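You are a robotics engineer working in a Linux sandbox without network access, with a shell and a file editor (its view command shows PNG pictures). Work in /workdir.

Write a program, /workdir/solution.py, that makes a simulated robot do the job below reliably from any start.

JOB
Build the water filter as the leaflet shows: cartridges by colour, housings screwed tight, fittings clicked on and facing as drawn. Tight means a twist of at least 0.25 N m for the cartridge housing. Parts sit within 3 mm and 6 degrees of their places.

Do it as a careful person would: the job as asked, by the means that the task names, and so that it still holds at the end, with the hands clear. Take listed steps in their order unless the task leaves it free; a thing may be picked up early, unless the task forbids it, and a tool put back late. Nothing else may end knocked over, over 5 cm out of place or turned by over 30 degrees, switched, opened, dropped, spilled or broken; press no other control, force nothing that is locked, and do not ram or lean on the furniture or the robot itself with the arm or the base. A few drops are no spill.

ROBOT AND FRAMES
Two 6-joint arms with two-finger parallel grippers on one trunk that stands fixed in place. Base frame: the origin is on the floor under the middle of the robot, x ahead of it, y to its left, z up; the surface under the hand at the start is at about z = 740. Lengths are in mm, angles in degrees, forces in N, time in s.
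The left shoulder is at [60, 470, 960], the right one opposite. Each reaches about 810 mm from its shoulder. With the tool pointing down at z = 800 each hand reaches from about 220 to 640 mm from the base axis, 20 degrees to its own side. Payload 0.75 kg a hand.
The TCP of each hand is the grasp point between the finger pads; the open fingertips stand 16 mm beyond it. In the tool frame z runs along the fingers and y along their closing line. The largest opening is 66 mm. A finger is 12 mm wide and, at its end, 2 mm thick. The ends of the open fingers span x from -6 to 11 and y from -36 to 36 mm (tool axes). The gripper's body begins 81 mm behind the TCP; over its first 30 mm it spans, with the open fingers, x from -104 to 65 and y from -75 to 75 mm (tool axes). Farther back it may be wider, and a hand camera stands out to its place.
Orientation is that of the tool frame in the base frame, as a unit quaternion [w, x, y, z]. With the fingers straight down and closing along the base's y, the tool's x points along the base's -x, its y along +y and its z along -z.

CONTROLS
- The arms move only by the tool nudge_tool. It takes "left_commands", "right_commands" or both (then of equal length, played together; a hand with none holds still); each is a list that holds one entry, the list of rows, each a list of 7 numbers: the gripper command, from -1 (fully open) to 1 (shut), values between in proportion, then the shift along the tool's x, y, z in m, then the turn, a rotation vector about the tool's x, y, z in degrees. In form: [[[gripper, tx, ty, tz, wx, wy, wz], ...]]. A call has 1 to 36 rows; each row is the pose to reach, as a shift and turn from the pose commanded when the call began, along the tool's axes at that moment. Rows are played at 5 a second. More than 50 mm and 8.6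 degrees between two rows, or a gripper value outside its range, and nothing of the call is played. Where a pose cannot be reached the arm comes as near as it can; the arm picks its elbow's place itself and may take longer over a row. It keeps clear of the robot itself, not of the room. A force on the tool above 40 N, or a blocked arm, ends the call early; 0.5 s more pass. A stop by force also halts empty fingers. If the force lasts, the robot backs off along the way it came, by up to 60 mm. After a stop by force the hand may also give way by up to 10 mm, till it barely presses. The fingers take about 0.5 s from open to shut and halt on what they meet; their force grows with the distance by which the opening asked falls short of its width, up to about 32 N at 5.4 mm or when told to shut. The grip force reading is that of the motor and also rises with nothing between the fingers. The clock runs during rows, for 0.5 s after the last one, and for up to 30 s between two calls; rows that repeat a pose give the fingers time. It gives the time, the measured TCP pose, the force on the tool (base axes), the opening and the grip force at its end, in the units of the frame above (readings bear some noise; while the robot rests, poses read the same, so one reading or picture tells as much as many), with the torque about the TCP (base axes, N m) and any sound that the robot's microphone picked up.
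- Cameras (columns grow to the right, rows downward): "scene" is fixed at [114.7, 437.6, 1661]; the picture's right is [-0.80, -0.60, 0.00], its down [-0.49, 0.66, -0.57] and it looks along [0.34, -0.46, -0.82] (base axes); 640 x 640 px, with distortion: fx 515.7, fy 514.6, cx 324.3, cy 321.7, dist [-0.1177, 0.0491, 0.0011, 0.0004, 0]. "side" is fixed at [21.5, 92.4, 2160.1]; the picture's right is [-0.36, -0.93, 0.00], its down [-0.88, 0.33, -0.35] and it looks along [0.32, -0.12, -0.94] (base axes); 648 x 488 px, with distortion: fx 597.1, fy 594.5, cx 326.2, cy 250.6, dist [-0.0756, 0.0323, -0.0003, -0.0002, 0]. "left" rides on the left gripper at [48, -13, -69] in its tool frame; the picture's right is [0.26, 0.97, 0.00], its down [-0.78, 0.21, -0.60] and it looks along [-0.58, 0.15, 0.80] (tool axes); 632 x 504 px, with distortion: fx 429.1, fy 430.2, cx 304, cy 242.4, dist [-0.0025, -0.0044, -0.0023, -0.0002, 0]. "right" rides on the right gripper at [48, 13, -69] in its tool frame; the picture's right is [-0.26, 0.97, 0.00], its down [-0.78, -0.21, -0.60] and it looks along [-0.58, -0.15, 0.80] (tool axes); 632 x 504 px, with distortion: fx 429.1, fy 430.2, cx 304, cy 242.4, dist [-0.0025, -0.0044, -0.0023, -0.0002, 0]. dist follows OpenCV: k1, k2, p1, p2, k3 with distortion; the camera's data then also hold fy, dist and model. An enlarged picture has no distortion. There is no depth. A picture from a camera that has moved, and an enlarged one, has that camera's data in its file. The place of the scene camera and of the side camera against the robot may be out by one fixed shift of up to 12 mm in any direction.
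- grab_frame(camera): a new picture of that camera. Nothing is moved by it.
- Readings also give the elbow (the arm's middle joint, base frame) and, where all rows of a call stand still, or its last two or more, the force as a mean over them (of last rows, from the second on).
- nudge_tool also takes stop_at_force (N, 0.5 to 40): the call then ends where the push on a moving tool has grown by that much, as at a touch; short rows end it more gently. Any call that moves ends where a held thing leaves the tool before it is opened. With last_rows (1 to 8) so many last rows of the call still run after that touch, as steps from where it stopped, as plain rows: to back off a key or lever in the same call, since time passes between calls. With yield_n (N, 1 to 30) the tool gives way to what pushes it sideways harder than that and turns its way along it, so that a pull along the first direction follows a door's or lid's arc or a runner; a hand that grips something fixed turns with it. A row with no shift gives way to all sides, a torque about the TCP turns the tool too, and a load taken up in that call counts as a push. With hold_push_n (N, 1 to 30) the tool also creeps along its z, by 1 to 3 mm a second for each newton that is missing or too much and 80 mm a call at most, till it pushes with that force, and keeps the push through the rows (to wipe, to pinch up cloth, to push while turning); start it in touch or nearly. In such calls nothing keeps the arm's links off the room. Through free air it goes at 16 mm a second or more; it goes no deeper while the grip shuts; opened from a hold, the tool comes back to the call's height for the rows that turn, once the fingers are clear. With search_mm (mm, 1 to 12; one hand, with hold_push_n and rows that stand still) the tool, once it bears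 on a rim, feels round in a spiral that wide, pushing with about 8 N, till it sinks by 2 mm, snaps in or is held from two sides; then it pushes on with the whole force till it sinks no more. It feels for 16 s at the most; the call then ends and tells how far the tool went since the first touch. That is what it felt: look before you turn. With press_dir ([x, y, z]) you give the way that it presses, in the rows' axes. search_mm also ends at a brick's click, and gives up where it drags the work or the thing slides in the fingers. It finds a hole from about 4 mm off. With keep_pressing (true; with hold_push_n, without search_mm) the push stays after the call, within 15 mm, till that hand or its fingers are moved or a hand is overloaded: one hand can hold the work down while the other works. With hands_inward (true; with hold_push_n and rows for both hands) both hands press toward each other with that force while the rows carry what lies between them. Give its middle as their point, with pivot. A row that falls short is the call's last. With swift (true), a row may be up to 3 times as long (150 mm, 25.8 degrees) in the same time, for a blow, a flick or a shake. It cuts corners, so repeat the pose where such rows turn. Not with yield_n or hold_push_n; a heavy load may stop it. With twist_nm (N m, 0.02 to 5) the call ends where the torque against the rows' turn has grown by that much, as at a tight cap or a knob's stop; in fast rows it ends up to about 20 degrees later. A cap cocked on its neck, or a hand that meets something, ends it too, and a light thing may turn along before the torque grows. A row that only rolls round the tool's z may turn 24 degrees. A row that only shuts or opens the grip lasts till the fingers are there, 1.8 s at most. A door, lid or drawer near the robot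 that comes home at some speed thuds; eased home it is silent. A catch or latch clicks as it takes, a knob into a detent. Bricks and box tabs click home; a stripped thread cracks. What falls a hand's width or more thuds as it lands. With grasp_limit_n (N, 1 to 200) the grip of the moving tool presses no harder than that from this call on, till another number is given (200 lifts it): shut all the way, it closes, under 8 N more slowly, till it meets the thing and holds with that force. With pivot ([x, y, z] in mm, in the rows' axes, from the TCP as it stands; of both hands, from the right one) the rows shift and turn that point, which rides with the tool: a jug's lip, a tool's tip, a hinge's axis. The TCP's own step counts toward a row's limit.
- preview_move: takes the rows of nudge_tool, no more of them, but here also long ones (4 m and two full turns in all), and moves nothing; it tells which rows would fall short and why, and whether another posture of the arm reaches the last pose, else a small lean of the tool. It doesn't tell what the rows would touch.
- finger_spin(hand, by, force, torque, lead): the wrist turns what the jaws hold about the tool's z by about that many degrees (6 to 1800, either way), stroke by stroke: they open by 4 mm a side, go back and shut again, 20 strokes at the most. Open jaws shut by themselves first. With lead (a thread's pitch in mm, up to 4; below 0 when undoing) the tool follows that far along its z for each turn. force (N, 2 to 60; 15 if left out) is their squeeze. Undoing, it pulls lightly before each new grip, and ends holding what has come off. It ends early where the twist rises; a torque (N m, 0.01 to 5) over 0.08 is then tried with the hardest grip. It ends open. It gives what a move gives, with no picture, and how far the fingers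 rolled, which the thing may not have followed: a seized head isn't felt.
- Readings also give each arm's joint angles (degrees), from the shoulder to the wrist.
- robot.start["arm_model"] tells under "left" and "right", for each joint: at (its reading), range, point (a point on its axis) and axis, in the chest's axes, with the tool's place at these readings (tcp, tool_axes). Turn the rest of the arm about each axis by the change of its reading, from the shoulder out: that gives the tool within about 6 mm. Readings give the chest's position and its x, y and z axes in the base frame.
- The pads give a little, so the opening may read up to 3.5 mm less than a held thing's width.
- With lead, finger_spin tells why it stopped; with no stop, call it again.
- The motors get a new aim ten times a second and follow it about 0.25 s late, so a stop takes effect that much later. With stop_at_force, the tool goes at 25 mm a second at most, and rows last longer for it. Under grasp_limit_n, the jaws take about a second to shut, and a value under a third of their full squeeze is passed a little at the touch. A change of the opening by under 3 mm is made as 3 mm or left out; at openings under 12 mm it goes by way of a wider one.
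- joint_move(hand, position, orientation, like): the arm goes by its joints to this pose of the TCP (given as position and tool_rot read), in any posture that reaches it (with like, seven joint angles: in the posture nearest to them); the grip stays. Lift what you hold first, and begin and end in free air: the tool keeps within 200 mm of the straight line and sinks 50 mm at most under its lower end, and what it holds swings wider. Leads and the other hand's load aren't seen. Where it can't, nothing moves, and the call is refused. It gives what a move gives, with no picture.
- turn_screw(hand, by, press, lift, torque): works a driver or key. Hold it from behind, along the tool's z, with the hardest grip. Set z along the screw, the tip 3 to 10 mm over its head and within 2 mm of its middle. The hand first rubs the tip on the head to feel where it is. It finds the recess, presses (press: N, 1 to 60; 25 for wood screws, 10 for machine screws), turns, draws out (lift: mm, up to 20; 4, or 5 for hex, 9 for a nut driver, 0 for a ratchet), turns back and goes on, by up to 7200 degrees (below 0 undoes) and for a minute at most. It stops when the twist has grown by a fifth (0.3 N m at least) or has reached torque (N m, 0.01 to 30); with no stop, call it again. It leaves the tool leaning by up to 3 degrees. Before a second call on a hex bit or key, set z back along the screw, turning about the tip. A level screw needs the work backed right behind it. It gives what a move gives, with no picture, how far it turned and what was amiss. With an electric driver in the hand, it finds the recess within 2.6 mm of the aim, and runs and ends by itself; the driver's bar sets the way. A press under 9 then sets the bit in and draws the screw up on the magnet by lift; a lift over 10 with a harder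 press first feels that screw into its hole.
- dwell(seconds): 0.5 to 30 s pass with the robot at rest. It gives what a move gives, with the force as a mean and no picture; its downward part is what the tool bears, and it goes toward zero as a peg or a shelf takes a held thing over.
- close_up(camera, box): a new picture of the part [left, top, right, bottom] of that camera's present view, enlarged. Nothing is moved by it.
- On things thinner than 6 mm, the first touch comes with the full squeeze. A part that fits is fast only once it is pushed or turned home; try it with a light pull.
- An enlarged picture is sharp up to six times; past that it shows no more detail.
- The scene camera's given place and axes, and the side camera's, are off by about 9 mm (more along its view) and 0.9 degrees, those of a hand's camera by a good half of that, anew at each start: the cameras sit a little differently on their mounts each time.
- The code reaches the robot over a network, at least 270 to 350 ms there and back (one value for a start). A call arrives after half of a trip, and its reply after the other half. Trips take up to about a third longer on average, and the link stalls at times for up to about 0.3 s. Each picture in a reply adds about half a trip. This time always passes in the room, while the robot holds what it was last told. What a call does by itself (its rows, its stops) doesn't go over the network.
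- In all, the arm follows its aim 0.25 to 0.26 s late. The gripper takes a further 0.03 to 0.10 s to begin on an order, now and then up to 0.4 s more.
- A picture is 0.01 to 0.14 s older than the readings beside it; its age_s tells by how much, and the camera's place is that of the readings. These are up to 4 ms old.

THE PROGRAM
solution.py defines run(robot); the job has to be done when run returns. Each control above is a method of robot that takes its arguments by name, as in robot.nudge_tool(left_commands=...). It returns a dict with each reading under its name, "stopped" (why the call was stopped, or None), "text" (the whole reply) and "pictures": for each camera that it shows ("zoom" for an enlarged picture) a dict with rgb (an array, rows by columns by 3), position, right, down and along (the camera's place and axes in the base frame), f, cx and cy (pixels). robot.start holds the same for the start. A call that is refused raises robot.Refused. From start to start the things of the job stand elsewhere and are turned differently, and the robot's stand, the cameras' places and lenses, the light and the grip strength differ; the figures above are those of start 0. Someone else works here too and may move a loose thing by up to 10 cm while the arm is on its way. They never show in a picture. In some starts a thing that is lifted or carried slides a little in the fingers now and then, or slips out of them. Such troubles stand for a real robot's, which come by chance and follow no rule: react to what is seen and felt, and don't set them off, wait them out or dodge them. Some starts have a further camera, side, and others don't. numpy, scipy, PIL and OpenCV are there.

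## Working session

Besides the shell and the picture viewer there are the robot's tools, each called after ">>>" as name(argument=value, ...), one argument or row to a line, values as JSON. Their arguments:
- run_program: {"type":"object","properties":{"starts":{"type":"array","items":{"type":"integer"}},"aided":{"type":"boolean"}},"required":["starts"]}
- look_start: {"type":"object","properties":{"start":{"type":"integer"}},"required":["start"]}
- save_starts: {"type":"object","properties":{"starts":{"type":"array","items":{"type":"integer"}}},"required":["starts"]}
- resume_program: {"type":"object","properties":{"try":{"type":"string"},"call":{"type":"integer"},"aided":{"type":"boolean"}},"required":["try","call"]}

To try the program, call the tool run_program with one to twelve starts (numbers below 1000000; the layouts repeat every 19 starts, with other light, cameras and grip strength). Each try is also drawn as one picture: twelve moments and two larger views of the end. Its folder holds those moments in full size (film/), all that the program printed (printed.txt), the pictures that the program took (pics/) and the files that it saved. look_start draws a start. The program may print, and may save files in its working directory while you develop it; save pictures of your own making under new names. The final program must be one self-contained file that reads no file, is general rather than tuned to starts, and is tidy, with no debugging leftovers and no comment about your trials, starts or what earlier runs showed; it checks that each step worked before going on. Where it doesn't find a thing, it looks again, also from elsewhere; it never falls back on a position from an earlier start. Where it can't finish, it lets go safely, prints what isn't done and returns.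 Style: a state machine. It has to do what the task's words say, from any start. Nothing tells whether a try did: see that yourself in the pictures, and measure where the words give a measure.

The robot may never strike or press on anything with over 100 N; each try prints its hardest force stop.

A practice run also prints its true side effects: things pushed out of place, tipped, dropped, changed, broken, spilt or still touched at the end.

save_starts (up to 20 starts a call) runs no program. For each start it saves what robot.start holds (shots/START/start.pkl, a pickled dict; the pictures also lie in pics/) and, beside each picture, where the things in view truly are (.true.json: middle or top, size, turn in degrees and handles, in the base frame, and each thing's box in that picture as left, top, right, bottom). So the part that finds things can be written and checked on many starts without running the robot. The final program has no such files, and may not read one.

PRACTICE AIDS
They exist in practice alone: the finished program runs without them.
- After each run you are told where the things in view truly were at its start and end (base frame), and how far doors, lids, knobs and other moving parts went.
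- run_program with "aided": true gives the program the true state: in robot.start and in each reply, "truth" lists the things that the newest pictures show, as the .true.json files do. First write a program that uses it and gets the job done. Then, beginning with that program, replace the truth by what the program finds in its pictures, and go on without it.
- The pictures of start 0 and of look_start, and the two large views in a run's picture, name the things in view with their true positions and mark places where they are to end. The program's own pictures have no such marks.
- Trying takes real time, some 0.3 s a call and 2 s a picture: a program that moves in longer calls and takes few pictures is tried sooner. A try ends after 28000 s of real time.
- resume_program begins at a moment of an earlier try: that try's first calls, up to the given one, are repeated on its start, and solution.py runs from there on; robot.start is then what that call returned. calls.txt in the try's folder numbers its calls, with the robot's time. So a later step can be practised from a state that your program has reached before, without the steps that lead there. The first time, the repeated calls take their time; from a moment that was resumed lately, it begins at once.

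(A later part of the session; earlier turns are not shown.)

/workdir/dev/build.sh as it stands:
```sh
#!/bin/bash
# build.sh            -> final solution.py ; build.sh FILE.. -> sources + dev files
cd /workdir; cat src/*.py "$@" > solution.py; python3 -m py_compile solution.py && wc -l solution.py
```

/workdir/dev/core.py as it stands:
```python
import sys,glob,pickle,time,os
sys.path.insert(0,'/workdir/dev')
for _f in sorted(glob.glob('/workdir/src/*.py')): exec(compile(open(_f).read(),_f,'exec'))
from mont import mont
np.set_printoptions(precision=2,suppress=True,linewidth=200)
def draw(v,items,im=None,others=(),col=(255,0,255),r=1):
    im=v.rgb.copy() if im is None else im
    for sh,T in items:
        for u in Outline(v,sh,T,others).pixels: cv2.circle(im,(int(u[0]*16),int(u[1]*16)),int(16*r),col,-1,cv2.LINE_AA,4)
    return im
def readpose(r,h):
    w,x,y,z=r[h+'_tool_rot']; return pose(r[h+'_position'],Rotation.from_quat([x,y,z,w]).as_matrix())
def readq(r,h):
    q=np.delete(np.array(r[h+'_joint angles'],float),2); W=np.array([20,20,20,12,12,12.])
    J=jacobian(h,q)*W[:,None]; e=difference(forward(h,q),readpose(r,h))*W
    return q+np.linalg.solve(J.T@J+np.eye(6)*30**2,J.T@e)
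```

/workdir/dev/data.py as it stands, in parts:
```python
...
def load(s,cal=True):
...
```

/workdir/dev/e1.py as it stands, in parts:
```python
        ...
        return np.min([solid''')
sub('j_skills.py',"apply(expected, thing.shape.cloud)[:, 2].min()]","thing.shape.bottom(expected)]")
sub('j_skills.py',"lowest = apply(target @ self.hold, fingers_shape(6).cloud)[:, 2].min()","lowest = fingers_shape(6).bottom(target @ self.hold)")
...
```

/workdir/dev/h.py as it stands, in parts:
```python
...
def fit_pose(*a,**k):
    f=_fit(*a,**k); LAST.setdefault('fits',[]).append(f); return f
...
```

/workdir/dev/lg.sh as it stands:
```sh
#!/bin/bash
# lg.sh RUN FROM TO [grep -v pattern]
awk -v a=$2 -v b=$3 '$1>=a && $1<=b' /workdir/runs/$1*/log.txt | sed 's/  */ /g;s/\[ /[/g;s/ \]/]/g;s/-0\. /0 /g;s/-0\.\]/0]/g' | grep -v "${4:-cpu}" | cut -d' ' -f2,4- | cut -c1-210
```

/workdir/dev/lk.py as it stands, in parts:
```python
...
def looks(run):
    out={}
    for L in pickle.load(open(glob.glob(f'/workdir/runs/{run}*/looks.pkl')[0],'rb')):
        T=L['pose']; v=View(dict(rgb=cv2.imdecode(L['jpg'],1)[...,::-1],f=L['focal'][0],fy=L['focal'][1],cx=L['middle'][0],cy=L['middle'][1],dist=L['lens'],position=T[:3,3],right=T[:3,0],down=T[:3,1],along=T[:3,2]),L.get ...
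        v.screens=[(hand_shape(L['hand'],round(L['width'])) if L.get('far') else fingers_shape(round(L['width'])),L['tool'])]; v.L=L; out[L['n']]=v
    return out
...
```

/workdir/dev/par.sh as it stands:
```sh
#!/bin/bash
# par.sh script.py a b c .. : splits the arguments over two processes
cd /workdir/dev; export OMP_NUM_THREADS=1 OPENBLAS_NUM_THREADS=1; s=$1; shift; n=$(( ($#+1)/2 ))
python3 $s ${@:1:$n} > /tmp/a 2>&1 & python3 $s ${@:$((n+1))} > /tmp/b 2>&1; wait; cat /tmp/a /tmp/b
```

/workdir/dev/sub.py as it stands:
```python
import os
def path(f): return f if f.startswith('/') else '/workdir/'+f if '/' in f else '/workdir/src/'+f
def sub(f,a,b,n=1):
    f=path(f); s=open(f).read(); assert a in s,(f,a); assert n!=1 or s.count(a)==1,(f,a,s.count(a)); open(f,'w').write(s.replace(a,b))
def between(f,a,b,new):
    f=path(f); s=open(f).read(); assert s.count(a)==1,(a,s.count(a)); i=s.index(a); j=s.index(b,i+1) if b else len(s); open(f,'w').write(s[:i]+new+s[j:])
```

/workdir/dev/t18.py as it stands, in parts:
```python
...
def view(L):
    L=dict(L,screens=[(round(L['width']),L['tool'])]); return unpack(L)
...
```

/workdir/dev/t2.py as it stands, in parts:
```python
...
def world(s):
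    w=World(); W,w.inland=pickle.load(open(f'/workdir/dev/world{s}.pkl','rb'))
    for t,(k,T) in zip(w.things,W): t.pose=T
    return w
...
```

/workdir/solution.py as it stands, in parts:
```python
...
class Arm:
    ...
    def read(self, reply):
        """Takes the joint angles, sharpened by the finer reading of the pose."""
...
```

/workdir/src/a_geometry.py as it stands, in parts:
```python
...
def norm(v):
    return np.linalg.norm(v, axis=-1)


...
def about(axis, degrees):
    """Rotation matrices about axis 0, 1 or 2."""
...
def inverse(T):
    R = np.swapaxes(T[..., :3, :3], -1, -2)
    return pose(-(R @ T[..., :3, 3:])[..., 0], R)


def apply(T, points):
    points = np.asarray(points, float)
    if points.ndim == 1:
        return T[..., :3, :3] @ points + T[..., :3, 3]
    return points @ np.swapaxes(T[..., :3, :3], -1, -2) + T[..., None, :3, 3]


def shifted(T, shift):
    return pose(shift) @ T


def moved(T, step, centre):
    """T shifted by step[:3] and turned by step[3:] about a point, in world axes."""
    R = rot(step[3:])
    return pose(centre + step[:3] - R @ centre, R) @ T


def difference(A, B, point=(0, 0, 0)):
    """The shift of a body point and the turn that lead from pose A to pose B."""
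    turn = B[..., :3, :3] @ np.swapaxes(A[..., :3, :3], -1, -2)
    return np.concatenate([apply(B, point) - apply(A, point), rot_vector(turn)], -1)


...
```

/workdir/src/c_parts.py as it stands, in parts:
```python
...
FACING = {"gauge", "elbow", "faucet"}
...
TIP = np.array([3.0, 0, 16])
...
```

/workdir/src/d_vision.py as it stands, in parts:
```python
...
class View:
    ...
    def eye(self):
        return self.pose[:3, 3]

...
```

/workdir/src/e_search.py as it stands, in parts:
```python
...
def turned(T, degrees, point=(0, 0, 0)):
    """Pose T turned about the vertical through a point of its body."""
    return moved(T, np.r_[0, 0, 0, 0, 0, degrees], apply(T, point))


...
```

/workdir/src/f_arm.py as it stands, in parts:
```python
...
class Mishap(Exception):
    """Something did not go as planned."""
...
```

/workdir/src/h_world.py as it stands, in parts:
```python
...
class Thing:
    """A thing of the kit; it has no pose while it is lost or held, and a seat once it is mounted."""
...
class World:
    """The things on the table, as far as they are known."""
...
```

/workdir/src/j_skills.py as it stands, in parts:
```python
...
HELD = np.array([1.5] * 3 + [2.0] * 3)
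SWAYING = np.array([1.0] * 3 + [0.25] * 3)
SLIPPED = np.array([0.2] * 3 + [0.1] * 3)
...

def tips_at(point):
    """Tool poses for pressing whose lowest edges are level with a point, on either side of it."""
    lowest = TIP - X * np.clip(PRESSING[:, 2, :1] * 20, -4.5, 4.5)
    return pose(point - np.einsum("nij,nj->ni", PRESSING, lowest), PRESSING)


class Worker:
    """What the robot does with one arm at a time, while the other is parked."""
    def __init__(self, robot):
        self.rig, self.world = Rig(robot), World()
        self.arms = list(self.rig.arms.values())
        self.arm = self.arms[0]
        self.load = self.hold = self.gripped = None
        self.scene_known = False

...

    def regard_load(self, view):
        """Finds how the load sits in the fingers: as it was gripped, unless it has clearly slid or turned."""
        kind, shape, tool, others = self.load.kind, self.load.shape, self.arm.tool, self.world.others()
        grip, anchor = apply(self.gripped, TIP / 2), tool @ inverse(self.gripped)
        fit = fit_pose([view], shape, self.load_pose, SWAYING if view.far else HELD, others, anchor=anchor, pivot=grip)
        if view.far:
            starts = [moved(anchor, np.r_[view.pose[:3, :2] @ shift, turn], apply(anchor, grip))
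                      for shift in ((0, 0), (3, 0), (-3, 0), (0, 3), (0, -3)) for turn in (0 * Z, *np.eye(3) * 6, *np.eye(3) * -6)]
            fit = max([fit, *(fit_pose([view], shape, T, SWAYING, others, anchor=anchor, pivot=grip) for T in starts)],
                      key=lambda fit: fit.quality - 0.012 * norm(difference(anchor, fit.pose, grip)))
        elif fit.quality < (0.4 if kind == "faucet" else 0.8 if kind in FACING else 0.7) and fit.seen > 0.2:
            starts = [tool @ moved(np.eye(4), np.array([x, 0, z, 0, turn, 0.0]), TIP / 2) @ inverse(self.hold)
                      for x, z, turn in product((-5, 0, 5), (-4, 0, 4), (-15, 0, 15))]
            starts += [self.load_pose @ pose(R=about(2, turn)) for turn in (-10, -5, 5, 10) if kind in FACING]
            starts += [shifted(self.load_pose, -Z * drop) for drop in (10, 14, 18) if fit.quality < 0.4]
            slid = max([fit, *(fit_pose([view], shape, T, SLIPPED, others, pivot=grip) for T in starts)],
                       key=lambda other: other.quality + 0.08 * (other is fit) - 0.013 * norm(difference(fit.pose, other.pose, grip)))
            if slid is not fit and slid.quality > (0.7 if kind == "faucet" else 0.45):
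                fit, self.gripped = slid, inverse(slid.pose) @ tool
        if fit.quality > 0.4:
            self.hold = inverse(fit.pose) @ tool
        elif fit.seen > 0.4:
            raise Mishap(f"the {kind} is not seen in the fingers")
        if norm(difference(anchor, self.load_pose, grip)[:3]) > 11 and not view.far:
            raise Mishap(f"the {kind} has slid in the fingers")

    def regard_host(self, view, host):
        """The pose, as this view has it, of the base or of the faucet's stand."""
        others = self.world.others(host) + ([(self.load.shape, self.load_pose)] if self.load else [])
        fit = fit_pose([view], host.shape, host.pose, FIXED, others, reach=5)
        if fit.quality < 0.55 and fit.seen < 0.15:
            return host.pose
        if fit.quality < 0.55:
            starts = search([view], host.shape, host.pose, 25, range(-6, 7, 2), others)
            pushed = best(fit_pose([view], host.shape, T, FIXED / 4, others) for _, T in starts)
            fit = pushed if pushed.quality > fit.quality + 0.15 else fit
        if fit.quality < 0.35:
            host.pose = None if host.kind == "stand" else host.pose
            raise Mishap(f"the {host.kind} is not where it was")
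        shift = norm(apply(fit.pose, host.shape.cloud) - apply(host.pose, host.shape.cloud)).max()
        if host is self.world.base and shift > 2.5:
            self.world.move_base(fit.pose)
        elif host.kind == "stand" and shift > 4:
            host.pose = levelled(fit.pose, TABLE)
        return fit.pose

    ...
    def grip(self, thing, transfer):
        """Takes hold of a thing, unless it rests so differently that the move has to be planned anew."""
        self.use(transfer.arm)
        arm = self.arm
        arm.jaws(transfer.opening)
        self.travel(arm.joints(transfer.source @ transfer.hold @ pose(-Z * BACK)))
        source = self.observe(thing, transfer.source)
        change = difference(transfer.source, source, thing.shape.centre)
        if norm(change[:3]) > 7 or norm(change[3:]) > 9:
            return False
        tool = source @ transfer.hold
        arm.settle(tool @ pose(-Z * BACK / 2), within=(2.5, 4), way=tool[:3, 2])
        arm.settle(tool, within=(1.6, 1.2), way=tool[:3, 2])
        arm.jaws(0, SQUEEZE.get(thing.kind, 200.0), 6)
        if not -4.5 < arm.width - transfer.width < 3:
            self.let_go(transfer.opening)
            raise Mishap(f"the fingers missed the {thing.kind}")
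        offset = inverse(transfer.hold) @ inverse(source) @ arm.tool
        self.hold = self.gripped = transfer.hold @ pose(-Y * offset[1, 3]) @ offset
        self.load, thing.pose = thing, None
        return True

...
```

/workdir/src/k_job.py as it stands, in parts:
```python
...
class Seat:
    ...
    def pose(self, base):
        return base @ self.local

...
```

```bash
cd /workdir && dev/lg.sh 049_start49 200 228 "cpu\|host" | cut -c1-130; grep -h "  load " runs/04[3-9]*/log.txt | sed 's/[][]/ /g' | awk '{n=sqrt($7*$7+$8*$8+$9*$9); r=sqrt($10*$10+$11*$11+$12*$12); if (n>4||r>6) print $1,$4,$5,$7,$8,$9,"|",$10,$11,$12,$14}' | head -50
```

```text
201 jaws 48 -> 47.6 [-0.1 -0.2 0.]
203 check sediment True q0.91 s1.00 [0.3 -0.1 -0.3 -0.1 -0.2 0.]
203 TRANSFER resin left from [398. 402. 783.] tilt 0 at 69 lean 45 w 36 -> SEAT [491. -86. 785.] tilt 0 lean 45 cost 2.1
204 jaws 48 -> 47.6 [0.1 -0.2 1.7]
207 observe resin q0.73 s1.00 n1 [-0.3 -0.1 -0.3 0. -0.1 0.1]
210 jaws 0 -> 34.2 [1.3 -0.4 0.1]
212 load resin q0.38/0.72 s0.68 [1.6 2.2 -15.6 0.3 -0.2 0] w 34.2
215 load resin q0.78 s0.69 [0 -0.1 -0.5 0. 0 0] w 34.2
215 rel [1.5 0.3 39.1 -0.1 -0.2 0.1]
218 bring [0. 0. 22.2] miss [1.1 0.2 -1.6 0.3 0 -0.1] n 3
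219 load resin q0.77 s0.68 [0. 0. 0 0. 0. 0.] w 34.2
219 rel [1.4 0.1 20.4 0.4 0. -0.1]
219 bring [0. 0. 19.7] miss [1.4 0.1 0.7 0.4 0. -0.1] n 0
220 lower 14.9 F0.0 [0.1 0.7 16.9 0 0 0] F [8.7 -10.5 -2.2] w 34.2
221 lower 9.4 F0.0 [-0.7 1.4 7. 0.1 0.2 0.3] F [-5.1 5.7 0.5] w 34.2
222 lower 3.9 F0.0 [0.7 -0.5 6.1 -0.2 -0.1 0.] F [-5.4 4.8 1.] w 34.2
223 lower -1.6 F0.0 [0.3 0 0.6 -0.1 -0.1 0] F [1.5 -2. 3.1] w 34.2
224 lower -2.0 F0.0 [0.4 -0.3 0.6 -0.2 0 0.] F [-1.5 2.2 3.9] w 34.2
226 jaws 48 -> 48.1 [-0.4 -0.1 -1.4]
228 check resin True q0.79 s1.00 [-0.2 0.2 0.1 0.2 0. 0.]
228 TRANSFER plug right from [367. 51. 749.] tilt 0 at 16 lean 25 w 22.8 -> SEAT [492. -2. 860.] tilt 0 lean 25 cost 1.0
878 gauge q0.56/0.76 0.4 -11.8 1.5 | -15.1 -0.5 -0. 14.9
966 gauge q0.55/0.72 0.5 -12. 0.9 | -15.5 -0.8 0.2 14.9
1107 cap q0.83/0.95 -0. -2.9 -0.4 | -6.8 -0.3 0. 28.8
1126 cap q0.89/1.00 0.5 -3.1 -0.1 | -6.8 -1.4 0. 28.8
1163 cap q0.88/1.00 2.6 1.3 -0.1 | 3. -5.7 0. 28.1
747 elbow q0.62/0.84 -1.8 -3. 0.5 | 0. -0.2 6.9 29.9
733 strainer q0.64/0.73 2.5 -3.8 0.4 | 0. -0.2 0. 17.3
812 elbow q0.14/0.57 1.4 2.7 1.8 | -8.2 11.3 -0.3 29.6
136 seal q0.71/0.92 -0.1 2.2 4. | -2.8 5.9 -1.3 6.1
281 plug q0.77/1.00 -2. 2.6 -1.2 | 9.1 5.8 0.1 21.2
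328 plug q0.73/1.00 2.7 -1.8 -0.3 | -4.3 -7.2 -0. 21.2
345 plug q0.76/0.95 3.2 -3.4 -1.1 | -7.8 -7.9 -0. 21.2
892 collar q0.56/0.88 -1.4 -0.8 1.1 | -5.6 13.1 0. 34.6
899 collar q0.54/0.93 -2. -0.6 0.3 | -4. 12.4 0.1 33.8
918 faucet q0.75/0.76 -0.5 1.9 -3.6 | -2.6 -0.9 -0.8 9.7
975 faucet q0.53/0.63 3.9 1. -5.4 | -4.3 3.5 -0.2 9.6
977 faucet q0.57/0.67 0.9 -5. 1.6 | -5. 0.3 -1.9 9.6
530 housing q0.68/0.83 -0.4 -2. 4.5 | -1.7 0.3 -0.1 49.2
859 faucet q0.37/0.53 -1.9 2.7 -3.7 | -1.6 0.4 1.5 9.9
861 faucet q0.55/0.75 0.7 6.8 1.3 | 4.2 -2.1 4.3 9.9
536 housing q0.45/0.72 -0.2 -4.2 -0.9 | 0.7 -0. 0.1 49.8
252 resin q0.44/0.94 5. 13.8 -1. | 9.5 -3.8 0.2 34.0
901 collar q0.26/0.84 1.1 -0.4 0.2 | -7.8 -14.7 -0. 34.8
274 faucet q0.57/0.63 -0.5 -0.2 -0.1 | -0.5 -0.1 6.8 9.9
711 housing q0.55/0.80 -0.6 0.5 5.9 | -1.2 -0.1 0. 50.1
797 housing q0.54/0.74 -0.5 0.5 5.5 | -1.4 -1. -0. 49.4
109 seal q0.61/0.93 0.6 -0. -6.7 | -1.5 -0.8 2.1 5.0
931 faucet q0.34/0.57 -4. 0.2 3.8 | -0.3 5.5 -4.7 9.8
212 resin q0.38/0.72 1.6 2.2 -15.6 | 0.3 -0.2 -0. 34.2
838 gauge q0.36/0.78 -2.5 3.3 0.2 | 3.1 2.2 2.4 40.1
632 housing q0.50/0.71 -5.9 -4.5 -0.3 | -0.3 0.5 -0.8 49.1
987 faucet q0.65/0.70 1.6 -0.1 4. | 0.2 0.3 -0.6 9.8
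```

```bash
cd /workdir/dev && python3 - <<'EOF'
from sub import *
between('j_skills.py','    def regard_load(self, view):','    def regard_host(','''    def regard_load(self, view):
        """Finds how the load sits in the fingers: as it was gripped, unless it has clearly slid or turned."""
        kind, shape, tool, others = self.load.kind, self.load.shape, self.arm.tool, self.world.others()
        grip, anchor = apply(self.gripped, TIP / 2), tool @ inverse(self.gripped)
        fit = fit_pose([view], shape, self.load_pose, SWAYING if view.far else HELD, others, anchor=anchor, pivot=grip)
        if view.far:
            starts = [moved(anchor, np.r_[view.pose[:3, :2] @ shift, turn], apply(anchor, grip))
                      for shift in ((0, 0), (3, 0), (-3, 0), (0, 3), (0, -3)) for turn in (0 * Z, *np.eye(3) * 6, *np.eye(3) * -6)]
            fit = max([fit, *(fit_pose([view], shape, T, SWAYING, others, anchor=anchor, pivot=grip) for T in starts)],
                      key=lambda fit: fit.quality - 0.012 * norm(difference(anchor, fit.pose, grip)))
        if fit.quality < (0.8 if kind in FACING else 0.7) and fit.seen > 0.2:
            starts = [shifted(self.load_pose, -Z * drop) for drop in (8, 13, 18)]
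            if not view.far and (kind != "faucet" or fit.quality < 0.4):
                starts += [tool @ moved(np.eye(4), np.array([x, 0, z, 0, turn, 0.0]), TIP / 2) @ inverse(self.hold)
                           for x, z, turn in product((-5, 0, 5), (-4, 0, 4), (-15, 0, 15))]
                starts += [self.load_pose @ pose(R=about(2, turn)) for turn in (-10, -5, 5, 10) if kind in FACING]
            slid = max((fit_pose([view], shape, T, SLIPPED, others, pivot=grip) for T in starts),
                       key=lambda other: other.quality - rarity(difference(fit.pose, other.pose, grip)))
            if slid.quality > max(fit.quality + rarity(difference(fit.pose, slid.pose, grip)), 0.6 if kind == "faucet" else 0.45):
                fit, self.gripped = slid, inverse(slid.pose) @ tool
        if fit.quality > 0.4:
            self.hold = inverse(fit.pose) @ tool
        elif fit.seen > 0.4:
            raise Mishap(f"the {kind} is not seen in the fingers")
        if norm(difference(anchor, self.load_pose, grip)[:3]) > 11 and self.arm.width < self.span - 1:
            raise Mishap(f"the {kind} is slipping from the fingers")

''')
sub('j_skills.py','''def tips_at(point):''','''def rarity(slide):
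    """How much better a fit has to be before such a slide in the fingers is believed; most go downward."""
    return 0.08 + 0.013 * norm(slide * [1, 1, 1 if slide[2] > 0 else 0.4, 1, 1, 1])


def tips_at(point):''')
sub('j_skills.py','self.load = self.hold = self.gripped = None','self.load = self.hold = self.gripped = self.span = None')
sub('j_skills.py','self.load, thing.pose = thing, None','self.load, self.span, thing.pose = thing, arm.width, None')
EOF
cat > t35.py <<'EOF'
from lk import *
import glob, collections
class A: pass
for run in sys.argv[1:]:
    res=collections.defaultdict(list); last=-99
    for n,v in looks(run).items():
        if not v.L['load'] or not os.path.exists(glob.glob(f'/workdir/runs/{run}*')[0]+f"/p{n:04d}look_{v.L['load'][0]}.jpg"): continue
        v.far=bool(v.L.get('far')); k=v.L['load'][0]
        if n-last<8 and k!='faucet': continue
        last=n; out=[]
        for up in (0,15):
            w=Worker.__new__(Worker); w.arm=A(); w.arm.tool=v.L['tool']; w.arm.width=w.span=9; w.load=Thing(k); w.world=World()
            for t,(kk,P) in zip(w.world.things,v.L['things']): t.pose=P
            T=v.L['load'][1] if not up else ref; w.hold=w.gripped=inverse(shifted(T,Z*up))@w.arm.tool
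            try: w.regard_load(v); d=difference(T,w.load_pose,apply(w.gripped,TIP/2)); out.append(f'{norm(d[:3]):.0f}')
            except Mishap as e: out.append('X')
            ref=w.load_pose
        res[k+'F'*v.far].append('/'.join(out))
    print(run,' | '.join(k+' '+' '.join(x) for k,x in res.items()),flush=True)
EOF
./par.sh t35.py 049_start48 049_start66 049_start55 046_start54 046_start45 049_start51
```

```text
049_start48 seal 3/1 0/1 2/2 0/1 1/1 1/1 | sediment 1/0 | carbon 1/0 | resin 0/0 1/0 0/0 | plug 0/1 1/0 1/1 0/1 | housing 0/0 0/0 0/15 0/1 2/0 | elbow 1/1 1/1 0/0 1/1 0/0 0/0 0/1 | strainer 0/0 0/0 | gauge 1/1 0/0 | collar 2/1 0/0 | faucetF 0/2 2/15 0/2 1/2 | faucet 0/15 0/15 0/15 0/15 0/15 | cap 1/1
049_start66 seal 2/0 1/2 1/4 2/1 | sediment 1/0 | carbon 1/0 | elbow 1/0 0/0 2/1 | resin 0/0 1/0 | plug 0/1 1/1 1/3 1/2 | housing 1/1 0/1 1/1 0/0 1/0 1/2 7/15 1/10 1/15 | strainer 0/1 | gauge 2/0 0/0 1/2 | collar 1/1 1/0 | faucetF 3/3 1/14 0/15 1/15 0/15 0/2 | faucet 0/15 | cap 0/1
049_start55 seal 1/1 2/2 1/1 1/0 | sediment 2/1 | carbon 0/0 | resin 0/0 1/0 | plug 1/3 1/0 1/0 0/1 | housing 1/0 0/0 0/0 0/16 0/1 0/15 | strainer 0/1 | elbow 0/1 1/0 1/0 | gauge 0/0 0/0 | collar 1/1 1/1 0/0 | faucetF 1/2 2/1 0/1 0/1 | faucet 0/15 0/15 0/15 0/15 0/15 | cap 0/0
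046_start54 seal 2/1 1/1 2/0 1/0 | sediment 0/0 | carbon 1/0 | resin 2/0 | plug 0/1 0/1 1/5 1/1 | housing 1/0 0/0 1/1 1/15 0/15 0/0 0/9 | elbow 0/0 0/0 1/1 | strainer 1/1 | gauge 0/1 1/1 1/0 | collar 1/0 0/0 | faucetF 4/3 1/3 2/2 1/1 | faucet 0/15 0/15 0/15 0/15 | cap 0/1 0/1
046_start45 seal 1/3 1/3 8/0 1/0 0/1 1/1 1/1 | sediment 0/0 | carbon 0/0 0/0 | resin 2/0 | plug 1/1 0/3 0/0 | housing 1/15 2/1 0/15 0/15 | strainer 1/0 | elbow 0/1 1/0 0/0 0/0 1/0 0/0 | gauge 1/0 1/0 1/2 | collar 1/0 0/0 | faucetF 3/1 1/1 0/1 3/1 2/1 1/1 | faucet 0/15 0/15 0/15 0/15 0/15 | cap 0/1
049_start51 seal 1/0 1/0 1/0 | resin 1/1 | carbon 0/0 | sediment 0/0 | plug 1/1 0/2 0/2 0/2 0/1 0/1 0/2 0/6 0/0 1/2 1/0 | housing 1/0 1/0 1/0 1/1 1/1 0/17 | strainer 0/0 0/1 | elbow 1/1 1/0 1/0 | gauge 0/1 1/0 | collar 0/0 0/0 | faucetF 2/2 0/15 1/14 2/15 1/15 1/5 1/5 | cap 1/2
```

```bash
cd /workdir && cat dev/cfg.json && dev/build.sh dev/h.py && wc -l src/*.py solution.py && python3 -c "import ast;ast.parse(open('solution.py').read())" && ls runs | tail -8 && df -h /workdir | tail -1
```

```text
{"mishaps":8}
2774 solution.py
   178 src/a_geometry.py
   244 src/b_shapes.py
   161 src/c_parts.py
   192 src/d_vision.py
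   179 src/e_search.py
   227 src/f_arm.py
   105 src/g_calibration.py
   227 src/h_world.py
   218 src/i_planner.py
   454 src/j_skills.py
   375 src/k_job.py
  2774 solution.py
  5334 total
047_start42
048_start42
049_start48
049_start49
049_start50
049_start51
049_start55
049_start66
/dev/vda        252G  7.6G   74G  10% /
```

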